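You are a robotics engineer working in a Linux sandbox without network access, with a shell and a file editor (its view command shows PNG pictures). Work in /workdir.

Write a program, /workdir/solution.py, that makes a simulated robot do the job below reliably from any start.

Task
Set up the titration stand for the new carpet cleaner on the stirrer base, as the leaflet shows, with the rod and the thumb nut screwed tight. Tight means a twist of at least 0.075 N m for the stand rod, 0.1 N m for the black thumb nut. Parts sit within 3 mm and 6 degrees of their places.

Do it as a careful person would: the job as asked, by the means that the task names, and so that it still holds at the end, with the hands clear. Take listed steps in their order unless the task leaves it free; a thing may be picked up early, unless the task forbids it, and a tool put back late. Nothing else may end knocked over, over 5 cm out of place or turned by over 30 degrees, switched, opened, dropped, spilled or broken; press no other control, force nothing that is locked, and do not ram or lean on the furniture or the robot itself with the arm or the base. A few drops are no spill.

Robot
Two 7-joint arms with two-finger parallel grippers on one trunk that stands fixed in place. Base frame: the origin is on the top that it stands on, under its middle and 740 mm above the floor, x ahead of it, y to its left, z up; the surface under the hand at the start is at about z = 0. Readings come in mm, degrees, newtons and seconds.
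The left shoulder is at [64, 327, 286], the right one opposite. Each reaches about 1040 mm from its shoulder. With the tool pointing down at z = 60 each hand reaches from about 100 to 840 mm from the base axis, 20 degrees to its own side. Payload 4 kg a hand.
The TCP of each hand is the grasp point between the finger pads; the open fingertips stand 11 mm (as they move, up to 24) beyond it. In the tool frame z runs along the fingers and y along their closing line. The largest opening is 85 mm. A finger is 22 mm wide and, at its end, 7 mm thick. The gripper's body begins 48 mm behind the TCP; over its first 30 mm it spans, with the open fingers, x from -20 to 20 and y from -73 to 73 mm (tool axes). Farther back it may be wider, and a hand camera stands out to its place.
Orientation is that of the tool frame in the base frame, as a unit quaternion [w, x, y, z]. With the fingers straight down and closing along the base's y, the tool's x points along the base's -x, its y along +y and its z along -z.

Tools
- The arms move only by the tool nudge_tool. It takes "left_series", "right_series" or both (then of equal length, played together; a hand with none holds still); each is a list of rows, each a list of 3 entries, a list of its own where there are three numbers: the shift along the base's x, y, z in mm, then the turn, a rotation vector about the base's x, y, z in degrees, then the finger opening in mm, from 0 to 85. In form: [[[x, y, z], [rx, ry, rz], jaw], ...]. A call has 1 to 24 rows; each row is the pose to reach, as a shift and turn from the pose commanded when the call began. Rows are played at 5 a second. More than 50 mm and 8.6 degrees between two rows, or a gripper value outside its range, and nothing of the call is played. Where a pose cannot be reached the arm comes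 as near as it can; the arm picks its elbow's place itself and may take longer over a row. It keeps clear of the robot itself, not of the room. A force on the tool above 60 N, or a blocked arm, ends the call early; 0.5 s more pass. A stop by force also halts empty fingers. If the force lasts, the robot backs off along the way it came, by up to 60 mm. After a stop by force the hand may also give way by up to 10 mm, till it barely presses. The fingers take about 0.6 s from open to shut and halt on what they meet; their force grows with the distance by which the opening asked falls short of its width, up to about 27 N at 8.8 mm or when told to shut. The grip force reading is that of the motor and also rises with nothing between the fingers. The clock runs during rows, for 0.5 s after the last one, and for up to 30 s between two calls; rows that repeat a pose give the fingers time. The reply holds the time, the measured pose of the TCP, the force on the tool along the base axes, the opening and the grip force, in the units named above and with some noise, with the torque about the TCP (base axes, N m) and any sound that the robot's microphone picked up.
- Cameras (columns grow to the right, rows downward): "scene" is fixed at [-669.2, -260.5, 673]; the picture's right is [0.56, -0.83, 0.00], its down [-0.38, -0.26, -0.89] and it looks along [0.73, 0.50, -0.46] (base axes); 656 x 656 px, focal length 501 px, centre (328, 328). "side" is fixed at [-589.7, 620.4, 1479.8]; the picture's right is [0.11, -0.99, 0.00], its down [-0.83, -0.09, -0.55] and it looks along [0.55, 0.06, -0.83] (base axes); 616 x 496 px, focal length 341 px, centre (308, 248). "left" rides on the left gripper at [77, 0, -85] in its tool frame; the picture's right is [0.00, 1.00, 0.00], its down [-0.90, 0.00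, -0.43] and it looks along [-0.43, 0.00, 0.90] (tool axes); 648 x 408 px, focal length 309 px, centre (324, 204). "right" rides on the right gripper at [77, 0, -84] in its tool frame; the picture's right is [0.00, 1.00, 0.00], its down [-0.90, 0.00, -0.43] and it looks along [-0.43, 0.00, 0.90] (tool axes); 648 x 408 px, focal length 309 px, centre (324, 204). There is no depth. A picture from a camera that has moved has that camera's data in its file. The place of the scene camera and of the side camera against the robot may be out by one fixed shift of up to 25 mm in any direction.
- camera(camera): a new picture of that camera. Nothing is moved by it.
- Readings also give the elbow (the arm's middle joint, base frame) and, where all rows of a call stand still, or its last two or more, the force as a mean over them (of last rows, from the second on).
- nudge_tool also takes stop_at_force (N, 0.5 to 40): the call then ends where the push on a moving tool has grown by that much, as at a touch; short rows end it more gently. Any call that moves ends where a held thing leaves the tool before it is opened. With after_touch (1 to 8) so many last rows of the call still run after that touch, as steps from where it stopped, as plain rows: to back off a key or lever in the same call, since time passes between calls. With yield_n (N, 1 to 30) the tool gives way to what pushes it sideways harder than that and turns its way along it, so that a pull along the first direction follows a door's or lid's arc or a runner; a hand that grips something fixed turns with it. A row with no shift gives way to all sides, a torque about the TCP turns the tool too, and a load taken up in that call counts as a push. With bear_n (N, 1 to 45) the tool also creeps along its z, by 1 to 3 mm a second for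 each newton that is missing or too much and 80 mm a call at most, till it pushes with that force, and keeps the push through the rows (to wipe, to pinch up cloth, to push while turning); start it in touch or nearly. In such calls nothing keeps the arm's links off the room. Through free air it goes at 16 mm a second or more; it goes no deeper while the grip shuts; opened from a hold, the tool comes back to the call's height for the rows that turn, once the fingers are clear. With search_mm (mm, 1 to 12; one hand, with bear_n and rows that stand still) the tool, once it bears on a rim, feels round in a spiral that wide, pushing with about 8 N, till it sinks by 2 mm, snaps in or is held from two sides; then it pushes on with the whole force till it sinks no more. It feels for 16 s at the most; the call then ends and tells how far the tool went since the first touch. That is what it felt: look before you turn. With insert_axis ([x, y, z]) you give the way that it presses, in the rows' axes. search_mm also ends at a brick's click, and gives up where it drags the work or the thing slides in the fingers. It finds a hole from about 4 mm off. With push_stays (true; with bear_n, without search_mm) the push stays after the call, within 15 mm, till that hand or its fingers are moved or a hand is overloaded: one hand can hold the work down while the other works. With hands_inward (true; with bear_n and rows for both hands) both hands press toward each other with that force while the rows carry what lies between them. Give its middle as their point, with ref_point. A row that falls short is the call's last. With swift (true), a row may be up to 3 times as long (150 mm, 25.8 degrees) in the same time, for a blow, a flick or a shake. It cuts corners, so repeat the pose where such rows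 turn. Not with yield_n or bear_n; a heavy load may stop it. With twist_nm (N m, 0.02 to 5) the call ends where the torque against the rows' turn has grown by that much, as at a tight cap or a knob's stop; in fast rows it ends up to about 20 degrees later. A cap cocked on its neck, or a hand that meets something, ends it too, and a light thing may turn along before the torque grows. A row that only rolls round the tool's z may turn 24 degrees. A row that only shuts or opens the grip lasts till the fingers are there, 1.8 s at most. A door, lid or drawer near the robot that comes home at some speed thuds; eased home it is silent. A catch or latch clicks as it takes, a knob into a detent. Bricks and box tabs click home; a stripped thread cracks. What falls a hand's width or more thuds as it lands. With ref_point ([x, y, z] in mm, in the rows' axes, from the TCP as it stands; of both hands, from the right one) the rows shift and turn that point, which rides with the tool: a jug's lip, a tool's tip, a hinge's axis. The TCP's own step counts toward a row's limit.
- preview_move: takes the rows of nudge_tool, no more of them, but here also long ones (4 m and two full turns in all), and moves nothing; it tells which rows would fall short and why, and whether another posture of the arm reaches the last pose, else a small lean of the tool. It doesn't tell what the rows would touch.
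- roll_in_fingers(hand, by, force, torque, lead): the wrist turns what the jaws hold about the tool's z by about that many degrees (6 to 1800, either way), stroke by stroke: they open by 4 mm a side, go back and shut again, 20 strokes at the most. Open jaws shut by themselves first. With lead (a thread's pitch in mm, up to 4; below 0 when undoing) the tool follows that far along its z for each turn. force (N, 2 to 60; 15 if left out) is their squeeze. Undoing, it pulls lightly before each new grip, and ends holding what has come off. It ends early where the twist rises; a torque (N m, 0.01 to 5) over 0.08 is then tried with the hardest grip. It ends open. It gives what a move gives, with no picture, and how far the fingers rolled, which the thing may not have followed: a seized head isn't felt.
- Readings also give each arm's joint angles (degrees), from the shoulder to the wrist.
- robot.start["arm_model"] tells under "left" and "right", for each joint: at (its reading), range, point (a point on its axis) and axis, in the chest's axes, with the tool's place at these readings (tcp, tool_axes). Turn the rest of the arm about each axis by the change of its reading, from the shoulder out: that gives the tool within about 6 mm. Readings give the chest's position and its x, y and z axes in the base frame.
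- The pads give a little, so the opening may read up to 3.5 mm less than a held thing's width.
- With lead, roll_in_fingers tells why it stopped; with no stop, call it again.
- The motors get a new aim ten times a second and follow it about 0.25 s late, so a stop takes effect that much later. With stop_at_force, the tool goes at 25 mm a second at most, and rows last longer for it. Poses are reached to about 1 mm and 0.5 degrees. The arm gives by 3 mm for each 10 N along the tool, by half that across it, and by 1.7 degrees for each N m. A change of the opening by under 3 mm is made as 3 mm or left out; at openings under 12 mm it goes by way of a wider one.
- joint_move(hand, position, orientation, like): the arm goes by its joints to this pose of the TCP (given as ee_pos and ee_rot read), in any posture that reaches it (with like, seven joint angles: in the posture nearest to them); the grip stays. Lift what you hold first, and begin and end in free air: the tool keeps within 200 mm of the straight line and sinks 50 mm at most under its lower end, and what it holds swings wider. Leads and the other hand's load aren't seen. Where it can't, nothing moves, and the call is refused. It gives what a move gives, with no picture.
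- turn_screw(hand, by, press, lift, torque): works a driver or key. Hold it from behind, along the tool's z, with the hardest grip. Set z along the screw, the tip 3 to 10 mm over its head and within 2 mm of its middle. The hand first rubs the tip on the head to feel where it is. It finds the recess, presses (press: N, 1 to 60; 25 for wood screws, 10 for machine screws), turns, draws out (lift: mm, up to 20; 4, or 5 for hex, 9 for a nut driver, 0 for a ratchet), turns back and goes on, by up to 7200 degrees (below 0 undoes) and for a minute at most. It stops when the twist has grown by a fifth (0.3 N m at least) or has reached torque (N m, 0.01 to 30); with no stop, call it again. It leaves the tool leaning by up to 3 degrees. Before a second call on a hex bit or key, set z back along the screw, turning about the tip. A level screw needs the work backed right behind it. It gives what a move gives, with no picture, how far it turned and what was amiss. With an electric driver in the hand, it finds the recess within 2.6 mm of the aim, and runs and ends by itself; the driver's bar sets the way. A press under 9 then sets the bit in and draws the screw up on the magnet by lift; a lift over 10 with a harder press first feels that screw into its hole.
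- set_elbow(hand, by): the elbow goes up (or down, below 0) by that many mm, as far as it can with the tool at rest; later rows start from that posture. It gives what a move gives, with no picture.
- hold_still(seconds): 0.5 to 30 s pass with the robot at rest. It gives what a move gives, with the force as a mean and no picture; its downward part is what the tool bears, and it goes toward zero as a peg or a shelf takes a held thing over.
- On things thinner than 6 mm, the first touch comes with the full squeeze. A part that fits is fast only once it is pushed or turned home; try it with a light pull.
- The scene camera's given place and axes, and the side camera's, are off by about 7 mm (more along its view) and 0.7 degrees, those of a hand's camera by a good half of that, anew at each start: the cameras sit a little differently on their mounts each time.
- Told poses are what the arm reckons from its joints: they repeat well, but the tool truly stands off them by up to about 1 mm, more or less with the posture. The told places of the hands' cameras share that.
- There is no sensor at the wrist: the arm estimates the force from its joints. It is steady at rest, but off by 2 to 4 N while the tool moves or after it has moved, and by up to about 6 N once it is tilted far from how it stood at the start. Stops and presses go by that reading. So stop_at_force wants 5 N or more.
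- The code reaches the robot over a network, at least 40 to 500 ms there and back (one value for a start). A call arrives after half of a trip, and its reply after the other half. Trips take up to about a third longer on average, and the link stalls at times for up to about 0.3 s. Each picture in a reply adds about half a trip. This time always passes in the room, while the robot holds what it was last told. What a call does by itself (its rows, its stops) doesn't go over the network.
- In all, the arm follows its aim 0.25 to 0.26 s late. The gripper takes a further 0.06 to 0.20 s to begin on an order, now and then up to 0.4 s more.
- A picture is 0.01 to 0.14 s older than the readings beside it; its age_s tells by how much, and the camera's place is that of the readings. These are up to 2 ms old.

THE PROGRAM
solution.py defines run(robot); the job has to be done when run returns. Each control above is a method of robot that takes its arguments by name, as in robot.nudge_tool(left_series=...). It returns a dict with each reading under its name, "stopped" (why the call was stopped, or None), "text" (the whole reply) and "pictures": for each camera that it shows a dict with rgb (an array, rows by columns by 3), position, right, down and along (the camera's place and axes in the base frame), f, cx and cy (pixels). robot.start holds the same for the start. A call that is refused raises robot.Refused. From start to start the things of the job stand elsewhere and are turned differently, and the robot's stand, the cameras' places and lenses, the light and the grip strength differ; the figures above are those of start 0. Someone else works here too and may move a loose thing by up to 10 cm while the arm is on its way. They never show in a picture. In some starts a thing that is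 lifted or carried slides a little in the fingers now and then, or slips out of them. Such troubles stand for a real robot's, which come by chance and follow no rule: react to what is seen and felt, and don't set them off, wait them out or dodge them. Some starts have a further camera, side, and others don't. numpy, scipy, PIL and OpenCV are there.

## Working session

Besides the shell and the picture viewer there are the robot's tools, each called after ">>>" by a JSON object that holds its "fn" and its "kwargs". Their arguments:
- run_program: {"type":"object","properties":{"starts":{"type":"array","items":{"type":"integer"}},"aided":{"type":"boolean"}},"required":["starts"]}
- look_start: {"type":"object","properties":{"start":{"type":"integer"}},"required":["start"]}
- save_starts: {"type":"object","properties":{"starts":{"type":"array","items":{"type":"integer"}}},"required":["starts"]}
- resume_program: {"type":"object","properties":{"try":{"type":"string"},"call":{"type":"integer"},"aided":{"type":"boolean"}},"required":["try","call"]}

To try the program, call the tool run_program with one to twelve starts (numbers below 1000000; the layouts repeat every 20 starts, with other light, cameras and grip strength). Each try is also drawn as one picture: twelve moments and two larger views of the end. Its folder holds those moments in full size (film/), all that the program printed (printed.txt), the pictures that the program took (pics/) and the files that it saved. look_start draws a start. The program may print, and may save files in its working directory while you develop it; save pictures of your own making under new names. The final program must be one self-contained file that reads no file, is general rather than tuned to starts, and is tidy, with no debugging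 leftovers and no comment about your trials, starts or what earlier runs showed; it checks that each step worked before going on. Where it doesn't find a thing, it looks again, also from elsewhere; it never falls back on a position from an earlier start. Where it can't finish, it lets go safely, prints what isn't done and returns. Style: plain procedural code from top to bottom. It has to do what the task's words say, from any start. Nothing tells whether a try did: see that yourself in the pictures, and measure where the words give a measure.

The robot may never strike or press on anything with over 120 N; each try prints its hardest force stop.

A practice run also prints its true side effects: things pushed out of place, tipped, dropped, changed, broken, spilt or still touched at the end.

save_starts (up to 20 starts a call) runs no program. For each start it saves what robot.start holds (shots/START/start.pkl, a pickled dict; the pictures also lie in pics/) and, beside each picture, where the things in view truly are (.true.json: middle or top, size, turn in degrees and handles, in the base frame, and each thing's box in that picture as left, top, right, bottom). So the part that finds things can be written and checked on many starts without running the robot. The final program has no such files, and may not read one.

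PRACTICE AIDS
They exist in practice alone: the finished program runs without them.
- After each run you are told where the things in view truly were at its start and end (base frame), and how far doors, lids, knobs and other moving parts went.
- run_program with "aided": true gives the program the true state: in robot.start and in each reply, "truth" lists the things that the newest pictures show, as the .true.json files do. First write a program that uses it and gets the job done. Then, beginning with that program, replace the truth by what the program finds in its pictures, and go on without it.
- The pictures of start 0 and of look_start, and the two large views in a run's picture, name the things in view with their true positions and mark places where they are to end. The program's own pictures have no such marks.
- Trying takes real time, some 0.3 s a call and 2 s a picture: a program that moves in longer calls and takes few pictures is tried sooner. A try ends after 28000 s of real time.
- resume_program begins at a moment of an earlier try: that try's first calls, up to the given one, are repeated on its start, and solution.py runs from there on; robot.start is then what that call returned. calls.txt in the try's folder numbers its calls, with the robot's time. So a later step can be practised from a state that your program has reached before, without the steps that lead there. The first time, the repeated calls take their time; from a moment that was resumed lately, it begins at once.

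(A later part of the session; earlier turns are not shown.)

View /workdir/dev/m.png

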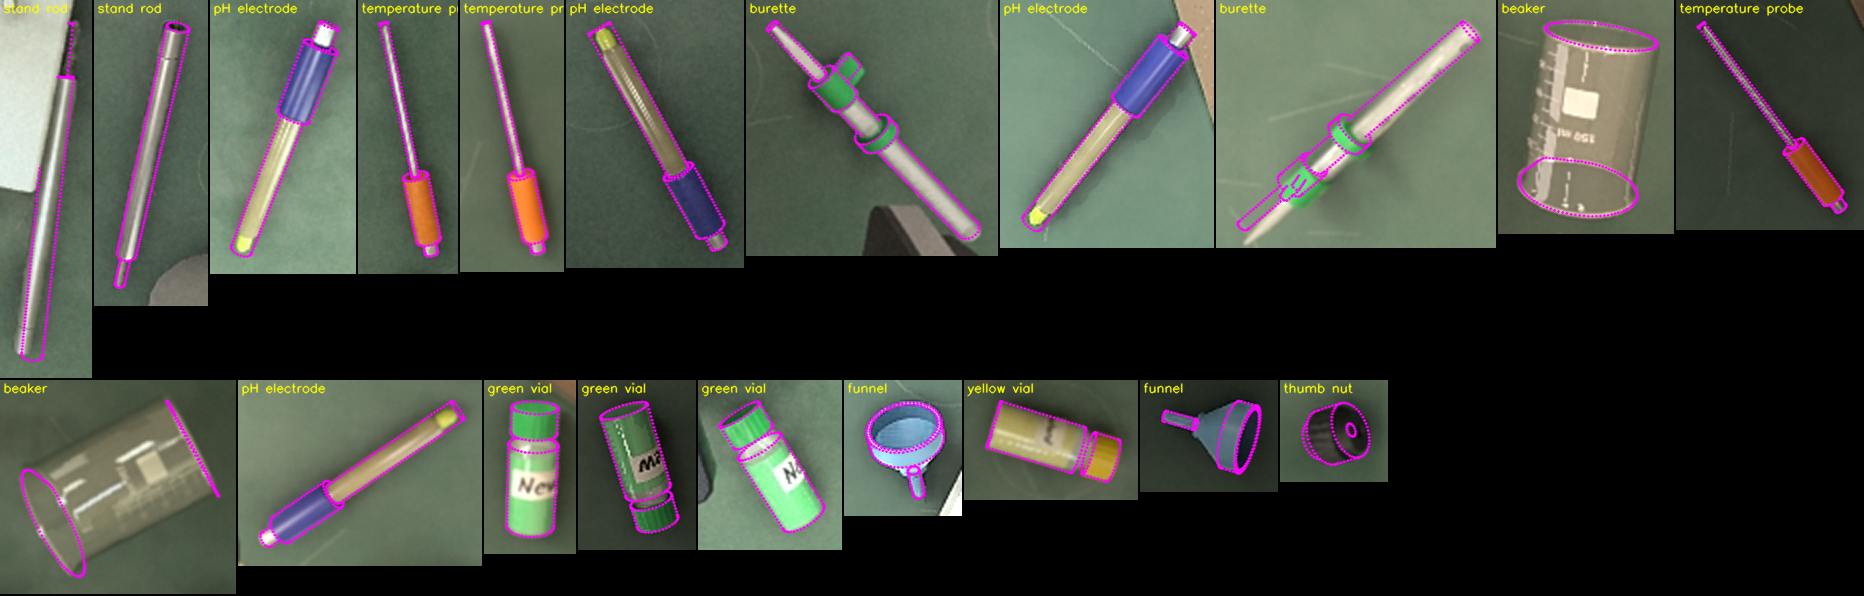

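```bash
cd /workdir; ls; ls dev dev/src; wc -l dev/src/*; cat dev/build.sh; cat dev/src/10_shapes* dev/src/20_kit*
```

```text
__pycache__
dev
pics
runs
shots
solution.py
start0
dev:
aided_60.py
aided_70.py
aided_solution.py
build.sh
bundle.py
cal2.npy
cal2r.npy
data.py
exp_bar.py
exp_drop.py
exp_nudge.py
fake.py
fitbase.py
fitparts.py
geo.py
m.png
mini.py
off.py
pv.py
rect.py
src
src_v1
truth.py
v1_solution.py

dev/src:
10_shapes.py
20_kit.py
30_body.py
40_move.py
50_plan.py
55_looks.py
60_sight.py
65_search.py
70_survey.py
80_job.py
82_screw.py
84_bar.py
86_run.py
90_dev.py
  136 dev/src/10_shapes.py
   90 dev/src/20_kit.py
  122 dev/src/30_body.py
  199 dev/src/40_move.py
  108 dev/src/50_plan.py
  111 dev/src/55_looks.py
  159 dev/src/60_sight.py
  104 dev/src/65_search.py
  163 dev/src/70_survey.py
  124 dev/src/80_job.py
   39 dev/src/82_screw.py
  111 dev/src/84_bar.py
   84 dev/src/86_run.py
   25 dev/src/90_dev.py
 1575 total
#!/bin/sh
# build.sh [final]
if [ "$1" = final ]; then
  cat /workdir/dev/src/[1-8]*.py | grep -v '# dev$' > /workdir/solution.py
else
  cat /workdir/dev/src/*.py > /workdir/solution.py
fi
python3 -m py_compile /workdir/solution.py; wc -l /workdir/solution.py
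"""Set up the titration stand on the stirrer base, as the leaflet shows.

Lengths are in mm, angles in degrees, poses are 4 x 4 matrices in the robot's base frame.
A thing's own frame has its origin under its middle, with z up. The stand's frame has x to
the right and y to the back, as seen from the front of the stirrer base.
"""
import heapq

import cv2
import numpy as np
from scipy.spatial.transform import Rotation

HANDS = ("left", "right")
UP = np.array([0.0, 0.0, 1.0])


class Trouble(Exception):
    """A step did not work out."""


# ---------------------------------------------------------------- poses and solids

def turn(axis, angle):
    """Pose (or poses) turned about axis 0, 1 or 2."""
    a = np.radians(angle)
    pose = np.zeros(np.shape(a) + (4, 4)) + np.eye(4)
    i, j = (axis + 1) % 3, (axis + 2) % 3
    pose[..., i, i] = pose[..., j, j] = np.cos(a)
    pose[..., j, i] = np.sin(a)
    pose[..., i, j] = -np.sin(a)
    return pose


def at(x=0.0, y=0.0, z=0.0, yaw=0.0):
    pose = turn(2, yaw)
    pose[:3, 3] = x, y, z
    return pose


def offset(change):
    """The pose for a shift and a rotation vector."""
    pose = at(*change[:3])
    pose[:3, :3] = cv2.Rodrigues(np.radians(np.array(change[3:6], float)))[0]
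    return pose


def raised(pose, height):
    return at(z=height) @ pose


def apply(pose, points):
    return np.asarray(points, float) @ np.swapaxes(pose[..., :3, :3], -1, -2) + (
        pose[:3, 3] if pose.ndim == 2 else pose[..., None, :3, 3])


def heading(pose):
    return np.degrees(np.arctan2(pose[1, 0], pose[0, 0]))


def is_lying(pose):
    return bool(pose[2, 2] < 0.7)


def wrapped(angles):
    return (angles + 180) % 360 - 180


def step_between(start, end):
    """The shift and the rotation vector that lead from one pose to another."""
    return end[:3, 3] - start[:3, 3], Rotation.from_matrix(end[:3, :3] @ start[:3, :3].T).as_rotvec(degrees=True)


def apart(one, another):
    """The distance and the angle between two poses."""
    return np.linalg.norm(step_between(one, another), axis=1)


def unit(vectors):
    return vectors / (np.linalg.norm(vectors, axis=-1, keepdims=True) + 1e-9)


def box(width, depth, bottom, top, x=0.0, y=0.0, corner=0.0, wall=0.0):
    """A solid: its centre's pose, half sizes, corner radius and, for a tube, wall thickness."""
    return at(x, y, (bottom + top) / 2), np.array([width, depth, top - bottom]) / 2, corner, wall


def cylinder(radius, bottom, top, x=0.0, y=0.0, wall=0.0):
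    return box(2 * radius, 2 * radius, bottom, top, x, y, radius, wall)


def link(start, end, radius):
    """A cylinder between two points."""
    start, end = np.asarray(start, float), np.asarray(end, float)
    pose = at(*start)
    pose[:3, :3] = Rotation.align_vectors([unit(end - start)], [UP])[0].as_matrix()
    return placed(pose, [cylinder(radius, 0, np.linalg.norm(end - start))])[0]


def placed(pose, solids):
    return [(pose @ solid[0],) + solid[1:] for solid in solids]


def distance(points, solids, limit=100.0):
    """Signed distance from each point to the nearest solid, up to the limit."""
    flat = points.reshape(-1, 3)
    nearest = np.full(len(flat), limit)
    low, high = flat.min(0) - limit, flat.max(0) + limit
    for pose, half, corner, wall in solids:
        reach = np.abs(pose[:3, :3]) @ half
        if np.any(pose[:3, 3] + reach < low) or np.any(pose[:3, 3] - reach > high):
            continue
        x, y, z = np.abs(pose[:3, :3].T @ (flat - pose[:3, 3]).T) - (half - [corner, corner, 0])[:, None]
        side = np.sqrt(np.maximum(x, 0) ** 2 + np.maximum(y, 0) ** 2) + np.minimum(np.maximum(x, y), 0) - corner
        if wall:
            side = np.abs(side + wall / 2) - wall / 2
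        outside = np.sqrt(np.maximum(side, 0) ** 2 + np.maximum(z, 0) ** 2)
        np.minimum(nearest, outside + np.minimum(np.maximum(side, z), 0), out=nearest)
    return nearest.reshape(points.shape[:-1])


def clearance(poses, balls, solids):
    """Least gap between the solids and the balls (x, y, z, radius), for each pose of the balls."""
    return (distance(apply(poses, balls[:, :3]), solids) - balls[:, 3]).min(-1)


def balls_of(solids):
    """Balls that roughly fill the solids."""
    balls = []
    for pose, half, _, _ in solids:
        radius = min(half.min(), 12.0)
        steps = [np.linspace(radius - h, h - radius, int(np.ceil((h - radius) / max(radius, 6))) + 1) for h in half]
        centres = apply(pose, np.stack(np.meshgrid(*steps), -1).reshape(-1, 3))
        balls.append(np.c_[centres, np.full(len(centres), radius)])
    return np.vstack(balls)


# ---------------------------------------------------------------- the kit

ROD_Y, RING_Y, BURETTE_Y = 70.35, -19.9, -1.7
CUP_X, CUP_Y = 58.0, -62.9
DECK = 45.0
RACK_TOP = 94.0
ROOM_BEHIND = 400.0

STAND = [box(160, 190, 0, DECK),
         cylinder(35, DECK, DECK + 13, y=RING_Y, wall=5),
         cylinder(17.1, DECK, DECK + 17, CUP_X, CUP_Y, wall=3),
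         cylinder(17.1, DECK, DECK + 17, -CUP_X, CUP_Y, wall=3),
         cylinder(3, DECK, 151, y=29.1),
         cylinder(3, DECK, DECK + 13, y=ROD_Y),
         box(26, 14, 8, 36, 50, -102)]
RACK = [box(260, 40, 0, RACK_TOP), box(260, 60, 0, 6)]
LEAFLET = [box(420, 193, 0, 6, y=96.5)] + placed(turn(0, -27.0), [box(420, 120, 0, 297, y=60)])

# For each part, in the leaflet's order:
#   solids; width between the fingers; grips, as (y, z) in the part, the best first;
#   lying: the grip for when it has fallen over, if another; closing: the directions in which the fingers may close, if not any;
#   seat: its place on the stand; on: the part that carries it, if not the stand itself;
#   same: the turns about its z that leave it looking the same, if not any;
#   slot: its place in the rack; screw: the torque, and how far over its seat the thread may take.
PARTS = {
    "stand rod": dict(
        solids=[cylinder(6, 0, 157), cylinder(3, 157, 182)], width=12, grips=[(0, 137)], lying=(0, 105),
        seat=at(0, ROD_Y, DECK), slot=at(-100, 0, 6), screw=(0.11, 8.5)),
    "long red spacer": dict(
        solids=[cylinder(11.9, 0, 81.3)], width=23.5, grips=[(0, 68)], seat=at(0, ROD_Y, DECK)),
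    "beaker": dict(
        solids=[cylinder(30, 0, 81, wall=2)], width=60, grips=[(0, 70)],
        closing=np.array([0, 1, 2, 5, 6, 7, 8, 9, 12, 13]) * 360 / 14, seat=at(0, RING_Y, DECK), same=(0,)),
    "stir bar": dict(
        solids=[box(29, 8, 0, 8, corner=4)], width=8, grips=[(0, 4)],
        closing=(0, 180), seat=at(0, RING_Y, DECK + 4), same=(0, 180)),
    "electrode head": dict(
        solids=[box(58.2, 135.3, 0, 20.3)], width=58, grips=[(26, 10), (12, 10), (0, 10), (-15, 10)],
        closing=(90, 270), seat=at(0, 18.75, 126), same=(0,)),
    "temperature probe": dict(
        solids=[cylinder(2, 0, 82), cylinder(6.7, 82, 120.5), cylinder(3.6, 120.5, 128.7)], width=14, grips=[(0, 108)],
        seat=at(15.6, -28.8, 66), on="electrode head", slot=at(100, 0, 14)),
    "pH electrode": dict(
        solids=[cylinder(6, 0, 85), cylinder(8.6, 85, 123), cylinder(4.8, 123, 134)], width=17.6, grips=[(0, 112)],
        seat=at(-14.3, -28.3, 62), on="electrode head", slot=at(50, 0, 10)),
    "short black spacer": dict(
        solids=[cylinder(11.9, 0, 49)], width=23.5, grips=[(0, 36)], seat=at(0, ROD_Y, 146)),
    "burette": dict(
        solids=[cylinder(3, 0, 37), cylinder(7.4, 37, 55), cylinder(10.1, 77.7, 84.6), box(3.9, 12, 40, 49, y=12.3),
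                cylinder(5.9, 55, 164)], width=12, grips=[(0, 146)],
        seat=at(0, BURETTE_Y, 110), on="electrode head", same=(0,), slot=at(-50, 0, 58)),
    "burette arm": dict(
        solids=[box(30, 102, 0, 12)], width=30, grips=[(0, 6), (14, 6), (-14, 6), (28, 6), (-28, 6)],
        closing=(90, 270), seat=at(0, 34.35, 195), on="electrode head", same=(0, 180)),
    "thumb nut": dict(
        solids=[cylinder(14.9, 0, 20.2)], width=29.5, grips=[(0, 18), (0, 25)], lying=(0, 16),
        seat=at(0, ROD_Y, 207), screw=(0.14, 13)),
    "funnel": dict(
        solids=[cylinder(3, 0, 20), cylinder(11, 20, 39), cylinder(18.2, 38.6, 48.1)], width=36, grips=[(0, 44)],
        seat=at(0, BURETTE_Y, 254), on="electrode head", slot=at(0, 0, 74)),
    "yellow vial": dict(
        solids=[cylinder(12.5, 1, 46.7), cylinder(11.5, 52.7, 66)], width=25, grips=[(0, 48)],
        seat=at(CUP_X, CUP_Y, DECK), same=(0,)),
    "green vial": dict(
        solids=[cylinder(12.5, 1, 46.7), cylinder(11.5, 52.7, 66)], width=25, grips=[(0, 48)],
        seat=at(-CUP_X, CUP_Y, DECK), same=(0,)),
}
SHAPES = {"stand": STAND, "rack": RACK, "leaflet": LEAFLET, **{name: part["solids"] for name, part in PARTS.items()}}

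# What the program knows at the moment.
world = {}      # name -> pose of each thing that has been found and is not in a hand
seated = []     # the parts that are on the stand
state = {}      # the robot, its last readings, and for each hand its aim, jaw, load and calibration


def height_of(name):
    return max(pose[2, 3] + half[2] for pose, half, _, _ in SHAPES[name])


def seat_of(name):
    carrier = PARTS[name].get("on")
    if carrier:
        return world[carrier] @ np.linalg.inv(PARTS[carrier]["seat"]) @ PARTS[name]["seat"]
    return world["stand"] @ PARTS[name]["seat"]


def turned_like(name, pose, model):
    """Of the poses in which a part looks the same, the one that is turned most like the model."""
    yaw = heading(np.linalg.inv(pose) @ model)
    return pose @ turn(2, min(PARTS[name].get("same", [yaw]), key=lambda same: abs(wrapped(same - yaw))))
```

```bash
cd /workdir; cat dev/src/30_body* dev/src/40_move* dev/src/50_plan*
```

```text
# ---------------------------------------------------------------- the robot's body

SHOULDER = {"left": np.array([60.0, 330.0, 286.0]), "right": np.array([60.0, -330.0, 286.0])}
SIGNS = {"left": np.array([-1, 1, 1, 1, 1, 1, 1]), "right": np.array([1, 1, -1, 1, -1, 1, -1])}
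UPPER_ARM, FOREARM, WRIST = 420.8, 314.4, 309.5
LOWEST = np.array([-175, -126, -175, 2, -175, -117, -175])
HIGHEST = np.array([175, 126, 175, 145, 175, 117, 175])
SWIVELS = np.array([0.0, -15, 15, -30, 30, -50, 50])
DOWN = turn(1, 180.0)
CAMERA = np.array([77.0, 0.0, -85.0])

TABLE = [box(4000, 4000, -100, 0)]
TRUNK = [cylinder(51, 0, 56), cylinder(34, 56, 88), box(204, 58, 88, 108, x=-28), link([0, 0, 110], [-165, 0, 840], 20),
         cylinder(70, 820, 1200, x=-160)] + [cylinder(52, 0, 340, *SHOULDER[hand][:2]) for hand in HANDS]
PALM = np.array(
    [(x, y, -60, 12) for x in (-8, 8) for y in (-26, -9, 9, 26)]
    + [(0, y, -84, 24) for y in (-30, 0, 30)]
    + [(0, 0, -z, 40) for z in (120, 150, 185, 225, 265)]
    + [(-45, y, -z, 14) for y in (-6, 6) for z in (96, 111)]
    + [(x, y, -z, 12) for x in (73, 90) for y in (-6, 6) for z in (94, 107)] + [(55, 0, -120, 18)]
    + [(x, y, -155, 18) for x in (42, 66) for y in (-29, 0, 29)], float)


def finger_reach(opening):
    """How far the fingertips stand beyond the TCP."""
    return np.sqrt(57.15 ** 2 - (opening / 2 - 5.5) ** 2) - 32.85


def fingers(opening):
    """Balls that fill both fingers with their linkages, in the tool's frame."""
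    tip, inner = finger_reach(opening), opening / 2
    balls = [(x, inner + 3.5, tip - back, 3.5) for x in (-7.5, 0, 7.5) for back in (3.5, 10, 17)]
    balls += [(x, inner + 6, tip - back, 6) for x in (-6, 6) for back in (25, 34)]
    for share in np.linspace(0, 1, 4):
        y, z = (1 - share) * np.array([inner + 21, tip - 52]) + share * np.array([56 + opening / 12, -72])
        balls += [(-9, y, z, 10), (9, y, z, 10)]
    return np.vstack([balls, np.array(balls) * [1, -1, 1, 1]])


def forward(hand, joints):
    """Elbow, wrist and tool pose for joint angles (one set or many)."""
    angles = np.moveaxis(np.asarray(joints, float) * SIGNS[hand], -1, 0)
    elbow = at(*SHOULDER[hand]) @ turn(2, angles[0]) @ turn(1, angles[1]) @ turn(2, angles[2]) @ at(z=UPPER_ARM)
    wrist = elbow @ turn(1, angles[3]) @ at(z=FOREARM)
    tool = wrist @ turn(2, angles[4]) @ turn(1, angles[5]) @ turn(2, angles[6]) @ at(z=WRIST, yaw=180)
    return elbow[..., :3, 3], wrist[..., :3, 3], tool


def zyz_angles(frames):
    first = np.arctan2(frames[..., 1, 2], frames[..., 0, 2])
    second = np.arccos(np.clip(frames[..., 2, 2], -1, 1))
    third = np.arctan2(frames[..., 2, 1], -frames[..., 2, 0])
    return np.degrees(np.stack([first, second, third], -1))


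def postures(hand, poses, swivels=SWIVELS):
    """Joint angles for tool poses, for each swivel of the elbow away from straight up."""
    poses = poses[..., None, :, :]
    wrist = poses[..., :3, 3] - WRIST * poses[..., :3, 2] - SHOULDER[hand]
    span = np.linalg.norm(wrist, axis=-1, keepdims=True)
    along = wrist / span
    above = unit(UP - along * along[..., 2:])
    swivel = np.radians(swivels)[:, None] + 1e-4
    out = above * np.cos(swivel) + np.cross(along, above) * np.sin(swivel)
    cosine = np.clip((UPPER_ARM ** 2 + span ** 2 - FOREARM ** 2) / (2 * UPPER_ARM * span), -1, 1)
    upper = along * cosine + out * np.sqrt(1 - cosine ** 2)
    lower = unit(wrist - UPPER_ARM * upper)
    hinge = np.cross(out, along)
    shoulder = zyz_angles(np.stack([np.cross(hinge, upper), hinge, upper], -1))
    shoulder = np.where(np.abs(shoulder[..., 2:]) > 90, wrapped(shoulder * [1, -1, 1] + 180 * np.array([1, 0, 1])), shoulder)
    bend = np.degrees(np.arccos(np.clip((upper * lower).sum(-1, keepdims=True), -1, 1)))
    forearm = np.stack([np.cross(hinge, lower), hinge, lower], -2)
    return np.concatenate([shoulder, bend, zyz_angles(forearm @ poses[..., :3, :3] * [-1, -1, 1])], -1) * SIGNS[hand]


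def arm_gap(hand, joints, balls, solids):
    """Least gap from the arm's links to the solids, and from the hand to its own upper arm."""
    elbow, wrist, tool = forward(hand, joints)
    upper = SHOULDER[hand] + (elbow - SHOULDER[hand])[..., None, :] * np.linspace(0.45, 1, 5)[:, None]
    lower = elbow[..., None, :] + (wrist - elbow)[..., None, :] * np.linspace(0.2, 1, 5)[:, None]
    gap = distance(np.concatenate([upper, lower], -2), solids, 200.0).min(-1) - 58
    points = apply(tool, balls[:, :3]) - SHOULDER[hand]
    axis = unit(elbow - SHOULDER[hand])[..., None, :]
    points = points - axis * np.clip((points * axis).sum(-1, keepdims=True), 0, UPPER_ARM)
    return np.minimum(gap, (np.linalg.norm(points, axis=-1) - balls[:, 3]).min(-1) - 55)


def posture_costs(hand, poses, solids):
    """How awkward each posture is: near a limit, elbow swung out, or close to something."""
    joints = postures(hand, poses)
    room = np.minimum(joints - LOWEST, HIGHEST - joints) - [5, 5, 5, 0, 5, 5, 12]
    room[..., 3] = np.minimum(joints[..., 3] - 18, 143 - joints[..., 3])
    cost = np.exp(-np.maximum(room, 0) / 7).sum(-1) * 2 + (SWIVELS / 35) ** 2 + (joints[..., 6] / 220) ** 2
    usable = room.min(-1) > 0
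    if usable.any():
        gap = arm_gap(hand, joints[usable], PALM[::2], solids)
        cost[usable] += np.where(gap > 12, 3 * np.exp(-np.maximum(gap, 0) / 35), np.inf)
    return joints, np.where(usable, cost, np.inf)


def other(hand):
    return HANDS[hand == "left"]


def arm_solids(hand, joints):
    elbow, wrist, tool = forward(hand, joints)
    return [link(SHOULDER[hand], elbow + 45 * unit(elbow - SHOULDER[hand]), 58),
            link(elbow, wrist + 45 * unit(wrist - elbow), 55)] + placed(
        tool, [cylinder(50, -WRIST, -100), box(160, 150, -175, -45, x=22), box(44, 150, -45, 25)])


def obstacles(without=()):
    """The solids of the trunk, the wall and everything on the table."""
    solids = list(TRUNK)
    if "stand" in world:
        solids += placed(world["stand"], [box(4000, 400, 0, 2000, y=ROOM_BEHIND + 200)])
    for name, pose in world.items():
        if name not in without:
            solids += placed(pose, SHAPES[name])
    return solids


# ---------------------------------------------------------------- moving

CLUTTER = 85.0      # no loose part stands higher than this


def measured(hand):
    readings = state["readings"]
    w, x, y, z = readings[hand + "_ee_rot"]
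    pose = at(*(readings[hand + "_ee_pos"] + state[hand]["shift"]))
    pose[:3, :3] = Rotation.from_quat([x, y, z, w]).as_matrix()
    return pose


def joints_of(hand):
    return np.array(state["readings"][hand + "_joint angles"])


def opening_of(hand):
    return state["readings"][hand + "_opening"]


def check_arrival(hand, goal):
    off, askew = apart(measured(hand), goal)
    if state["readings"]["stopped"] or off > 4 or askew > 3:
        state[hand]["aim"] = measured(hand)
        note("  arrival", hand, off, askew, state["readings"]["stopped"], state["readings"]["text"][:400])  # dev
        raise Trouble(f"the {hand} hand did not get where it was sent")
    state[hand]["aim"] = goal


def slide(hand, goal, jaw=None, step=40.0, hold=0, force=None):
    """Move in a straight line. With a force the move ends at a touch; tells whether it did."""
    arm = state[hand]
    arm["jaw"] = arm["jaw"] if jaw is None else float(jaw)
    shift, twist = step_between(arm["aim"], goal)
    count = int(np.ceil(max(np.linalg.norm(shift) / step, np.linalg.norm(twist) / 8.4, 1)))
    if count + hold > 24:
        part_way = arm["aim"] @ offset(np.r_[shift @ arm["aim"][:3, :3], twist @ arm["aim"][:3, :3]] * 20 / count)
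        return slide(hand, part_way, step=step * 1.001, force=force) or slide(hand, goal, None, step, hold, force)
    shares = list(np.arange(1, count + 1) / count) + [1.0] * hold
    rows = [[(shift * share).tolist(), (twist * share).tolist(), arm["jaw"]] for share in shares]
    options = {} if force is None else {"stop_at_force": force}
    state["readings"] = state["robot"].nudge_tool(**{hand + "_series": rows}, **options)
    left = (goal[:3, 3] - measured(hand)[:3, 3]) @ unit(shift)
    if force is not None and (state["readings"]["stopped"] or left > 3):
        arm["aim"] = at(*(-left * unit(shift))) @ goal if state["readings"]["stopped"] else goal
        if apart(arm["aim"], measured(hand))[0] > 1.2 and state["readings"]["stopped"]:
            arm["aim"] = measured(hand)
        return True
    check_arrival(hand, goal)
    return False


def rise(hand, height, step=25.0):
    slide(hand, raised(state[hand]["aim"], height), step=step)


def set_jaw(hand, opening, hold=1):
    slide(hand, state[hand]["aim"], jaw=opening, hold=hold)


def hand_balls(hand):
    """Balls that fill the hand and what it holds, in the tool's frame."""
    balls = [PALM, fingers(max(opening_of(hand), 0))]
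    if state[hand]["load"]:
        name, pose = state[hand]["load"]
        balls.append(balls_of(placed(pose, SHAPES[name])))
    return np.vstack(balls)


def surroundings(hand):
    return obstacles() + arm_solids(other(hand), joints_of(other(hand)))


def is_free(hand, start, end, balls, solids, needs):
    """Whether the arm stays clear on the direct way between two postures.

    Near each end the gaps may be as small as they are there; they must grow with the distance.
    """
    corners = apply(forward(hand, np.linspace(start, end, 9))[2], [[0, 0, 100], [100, 0, -90]])
    length = np.linalg.norm(np.diff(corners, axis=0), axis=-1).max(-1).sum()
    joints = np.linspace(start, end, int(length / 14) + 2)
    gaps = gaps_at(hand, joints, balls, solids)
    way = np.linspace(0, length, len(joints))[:, None] * 0.1
    return np.all(gaps >= np.minimum(needs[2], np.minimum(needs[0] + way, needs[1] + way[::-1]) - 3))


def gaps_at(hand, joints, balls, solids):
    """For each posture: the hand's gap to the solids, the arm's, and the hand's height over the clutter."""
    tools = forward(hand, joints)[2]
    lowest = (apply(tools, balls[:, :3])[..., 2] - balls[:, 3]).min(-1)
    return np.stack([clearance(tools, balls, solids), arm_gap(hand, joints, PALM[::2], solids),
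                     lowest - state["clutter"]], -1)


def route(hand, target, margin):
    """Postures that lead to the target posture through free air, or None."""
    solids, balls = surroundings(hand), hand_balls(hand)
    nodes = np.array([joints_of(hand), target])
    wanted = np.array([margin, margin, 15.0])
    vias = []
    for joints in nodes:
        tool = forward(hand, joints)[2]
        inward = unit((SHOULDER[hand] - tool[:3, 3]) * [1, 1, 0])
        vias += [at(*(inward * back + UP * up)) @ tool for up, back in ((60, 0), (140, 0), (230, 0), (140, 120), (260, 120))]
        facing = at(*SHOULDER[hand][:2], 0, np.degrees(np.arctan2(-inward[1], -inward[0])))
        roll = np.clip(joints[6] * SIGNS[hand][6], -150, 150)
        vias += [facing @ at(out, 0, up, 180) @ DOWN @ turn(2, roll) for out, up in ((250, 440), (340, 510))]
    joints, costs = posture_costs(hand, np.array(vias), solids)
    vias = joints[np.arange(len(vias)), costs.argmin(-1)][np.isfinite(costs.min(-1))]
    if len(vias):
        nodes = np.vstack([nodes, vias[np.all(gaps_at(hand, vias, balls, solids) > 0.6 * wanted, axis=-1)]])
    gaps = gaps_at(hand, nodes, balls, solids)
    effort = np.linalg.norm((nodes[:, None] - nodes) * [1, 1, 0.6, 1, 0.4, 0.4, 0.3], axis=-1) + 20 * (1 - np.eye(len(nodes)))
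    queue, reached = [(0.0, 0.0, [0])], set()
    while queue:
        _, spent, path = heapq.heappop(queue)
        here = path[-1]
        if here in reached or (here and not is_free(
                hand, nodes[path[-2]], nodes[here], balls, solids, (gaps[path[-2]], gaps[here], wanted))):
            continue
        if here == 1:
            return nodes[path]
        reached.add(here)
        for onward in set(range(len(nodes))) - reached:
            total = spent + effort[here, onward]
            heapq.heappush(queue, (total + effort[onward, 1], total, path + [onward]))
    return None


def swing(hand, start, end, goal):
    """Go by the joints, in halves where the tool would stray far from the straight line."""
    points = forward(hand, np.linspace(start, end, 9))[2][:, :3, 3]
    stray = np.linalg.norm(points - np.linspace(points[0], points[-1], 9), axis=1).max()
    if stray > 130 or points[:, 2].min() < points[[0, -1], 2].min() - 25:
        middle = (start + end) / 2
        swing(hand, start, middle, forward(hand, middle)[2])
        swing(hand, middle, end, goal)
        return
    x, y, z, w = Rotation.from_matrix(goal[:3, :3]).as_quat().tolist()
    try:
        state["readings"] = state["robot"].joint_move(
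            hand=hand, position=(goal[:3, 3] - state[hand]["shift"]).tolist(), orientation=[w, x, y, z], like=end.tolist())
    except state["robot"].Refused as refusal:
        raise Trouble(f"the {hand} arm cannot move there: {refusal}") from None
    check_arrival(hand, goal)


def travel(hand, goal, swivel=None):
    """Bring the tool to a pose through free air."""
    if swivel is None:
        joints, costs = posture_costs(hand, goal[None], surroundings(hand))
        if not np.isfinite(costs.min()):
            raise Trouble(f"a place is out of the {hand} hand's reach")
        swivel = SWIVELS[costs.argmin()]
    for margin in (30.0, 18.0, 10.0):
        path = route(hand, postures(hand, goal, np.array([swivel]))[0], margin)
        if path is not None:
            break
    else:
        raise Trouble(f"the {hand} arm finds no free way")
    for i in range(1, len(path)):
        swing(hand, path[i - 1], path[i], goal if i == len(path) - 1 else forward(hand, path[i])[2])


def near_shoulder(hand, bearing, out, up, lean=0.0, roll=0.0):
    """A tool pose on a bearing from the shoulder; unrolled, the camera is on the far side."""
    return at(*SHOULDER[hand][:2], 0, bearing) @ at(out, 0, up) @ turn(1, -lean) @ turn(2, 180 + roll) @ DOWN


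def bearing_to(hand, pose):
    x, y = pose[:2, 3] - SHOULDER[hand][:2]
    return np.degrees(np.arctan2(y, x))


def rest_pose(hand):
    """Where a hand waits: swung outward from the stand, as far as the wall allows."""
    outward = 1 if hand == "left" else -1
    for away in range(0, 140, 5):
        pose = near_shoulder(hand, bearing_to(hand, world["stand"]) + outward * away, 270, 400)
        if (np.linalg.inv(world["stand"]) @ pose)[1, 3] > ROOM_BEHIND - 150:
            break
    return pose


def park(hand):
    pose = rest_pose(hand)
    if np.linalg.norm(measured(hand)[:3, 3] - pose[:3, 3]) > 30:
        travel(hand, pose, 0.0)


def draw_in(hand):
    """Lift the hand and bring it close to its shoulder."""
    rise(hand, max(0.0, 380 - state[hand]["aim"][2, 3]))
    close = state[hand]["aim"].copy()
    close[:3, 3] = near_shoulder(hand, bearing_to(hand, close), 250, 400)[:3, 3]
    slide(hand, close)




# ---------------------------------------------------------------- choosing grips

TILTS = np.array([0.0] + [side * tilt for tilt in (6, 12, 18, 24, 36, 48, 60, 72, 84) for side in (1, -1)])
YAWS = np.arange(0.0, 360, 15)
BAR_DROP = 40.0     # the fingers reach no deeper into the beaker


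def grip_on(name, point, yaw, tilt, pose=np.eye(4)):
    """The tool's pose in a part's frame, drawn back far enough for the fingertips to clear what the part rests on."""
    level = apply(pose, [0, *point])[2] - (0.0 if is_lying(pose) else pose[2, 3])
    slant = abs(np.arccos(min(pose[2, 2], 1.0)) - np.radians(abs(tilt)))
    depth = np.clip((level - 1.8 - 11 * np.sin(slant)) / max(np.cos(slant), 0.1), -3, 12)
    return at(0, *point, yaw) @ turn(1, -tilt) @ DOWN @ at(z=depth - finger_reach(PARTS[name]["width"]))


def free_height(name, pose, solids):
    """How far a part must be over this pose to be clear of everything on its way up."""
    heights = np.arange(20.0, 320, 5)
    gaps = clearance(np.array([raised(pose, h) for h in heights]), balls_of(SHAPES[name]), solids)
    tight = np.nonzero(gaps < 6)[0]
    return max(40.0, heights[tight[-1]] + 16) if len(tight) else 40.0


def stroke_costs(name, poses, opening, height, solids, own):
    """For each hand, the cost of each tool pose with the straight way up from it, and the best swivel."""
    jaws = np.vstack([fingers(PARTS[name]["width"]), fingers(opening)])
    level_jaws = (np.abs(poses[..., 2, 1]) < 0.1) & (poses[..., 2, 2] < 0) & (clearance(poses, jaws, TABLE) > 1)
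    gap = np.where(level_jaws, clearance(poses, PALM, TABLE + own), 0)
    for level in np.arange(0, height + 12, 12):
        free = gap > 1.5
        if free.any():
            gap[free] = np.minimum(gap[free], clearance(raised(poses[free], level), np.vstack([PALM, jaws]), solids))
    free = gap > 1.5
    costs, swivels = {}, {}
    for hand in HANDS:
        costs[hand], swivels[hand] = np.full(gap.shape, np.inf), np.zeros(gap.shape)
        if free.any():
            around = solids + arm_solids(other(hand), postures(other(hand), rest_pose(other(hand)))[0])
            low_joints, low = posture_costs(hand, poses[free], around)
            high_joints, high = posture_costs(hand, raised(poses[free], height), around)
            cost = np.where(np.abs(high_joints - low_joints)[..., 4:].max(-1) < 60, (low + high) / 2, np.inf)
            costs[hand][free] = cost.min(-1) + 10 * np.exp(-gap[free] / 4) + np.exp(-gap[free] / 15)
            swivels[hand][free] = SWIVELS[cost.argmin(-1)]
    return costs, swivels


def plan_move(name, goal, same, without=None):
    """Choose the hand and the grip with which a part goes from where it is to the goal, or give None."""
    part, start = PARTS[name], world[name]
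    solids = obstacles(without=[name, without])
    yaws, points = np.array(part.get("closing", YAWS), float), part["grips"]
    if is_lying(start):
        yaws, points = YAWS + np.round(np.degrees(np.arctan2(start[2, 1], start[2, 0]))), [part.get("lying", points[0])]
    turned = (yaws[None, :] - yaws[:, None]) % 360
    allowed = np.where(np.isin(turned, same), 0, np.inf) if same else 0
    top = apply(start, balls_of(part["solids"])[:, :3])[:, 2].max() + 12
    over_top = height_of(name) - points[0][1]
    grip_level = apply(start, [0, *points[0]])[2]
    above = max(top + 45, CLUTTER + 30) - grip_level
    lift = max(free_height(name, start, solids), above, CLUTTER + 15 - start[2, 3])
    hover = max(free_height(name, goal, solids), over_top + 45, CLUTTER + 15 - goal[2, 3])
    leaning = (TILTS / (11 if name == "stir bar" else 46)) ** 2 + (TILTS != 0) * 0.5
    best = dict(cost=np.inf)
    for rank, point in enumerate(points):
        grips = np.array([[grip_on(name, point, yaw, tilt, start) for yaw in yaws] for tilt in TILTS])
        puts = stroke_costs(name, goal @ grips, part["width"] + 8, hover, solids, placed(goal, part["solids"]))
        for spare, penalty in ((18, 1.5 * rank), (8, 1.5 * rank + 2)):
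            if best["cost"] < penalty + 3:
                continue
            picks = stroke_costs(name, start @ grips, part["width"] + spare, lift, solids, placed(start, part["solids"]))
            slant = (np.degrees(np.arccos(-(start @ grips)[..., 2, 2].clip(-1, 1))) / 28) ** 2 + leaning[:, None] + penalty
            for hand in HANDS:
                total = (picks[0][hand] + slant)[:, :, None] + puts[0][hand][:, None, :] + allowed
                t, i, j = np.unravel_index(total.argmin(), total.shape)
                if total[t, i, j] < best["cost"]:
                    best = dict(cost=total[t, i, j], hand=hand, point=point, grip=grips[t, i], turn=turned[i, j],
                                opening=part["width"] + spare, low=top + 15 - grip_level, above=above, lift=lift,
                                hover=hover, swivels=(picks[1][hand][t, i], puts[1][hand][t, j]))
                    best["tilt"] = TILTS[t]  # dev
    return best if np.isfinite(best["cost"]) else None


def plan_to_seat(name, without=None):
    goal = raised(seat_of(name), BAR_DROP if name == "stir bar" else 0)
    return plan_move(name, goal, PARTS[name].get("same"), without)


def free_places(name):
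    """Places on the table beside the stand with room all round, the roomiest first."""
    places = np.array([world["stand"] @ at(x, y) for x in range(-400, 251, 50) for y in range(-200, 151, 50)])
    room = np.minimum(distance(places[:, :3, 3] + 30 * UP, obstacles(without=[name]), 130.0),
                      distance(places[:, :3, 3] + 150 * UP, obstacles(without=[name]), 130.0))
    far = np.linalg.norm(places[:, :2, 3] - world["stand"][:2, 3], axis=1)
    return places[np.argsort(far / 12 - room)[:6]]


def plan_making_way(name):
    """With no grip that leads to the seat: a move of the part itself, or of a neighbour, to a free place."""
    loose = [thing for thing in PARTS if thing in world and thing not in seated and "slot" not in PARTS[thing]]
    for mover in sorted(loose, key=lambda thing: apart(world[thing], world[name])[0])[:4]:
        if mover == name or plan_to_seat(name, without=mover):
            for place in free_places(mover):
                plan = plan_move(mover, place, None)
                if plan:
                    return mover, plan, place
    raise Trouble(f"no grip on the {name} was found")
```

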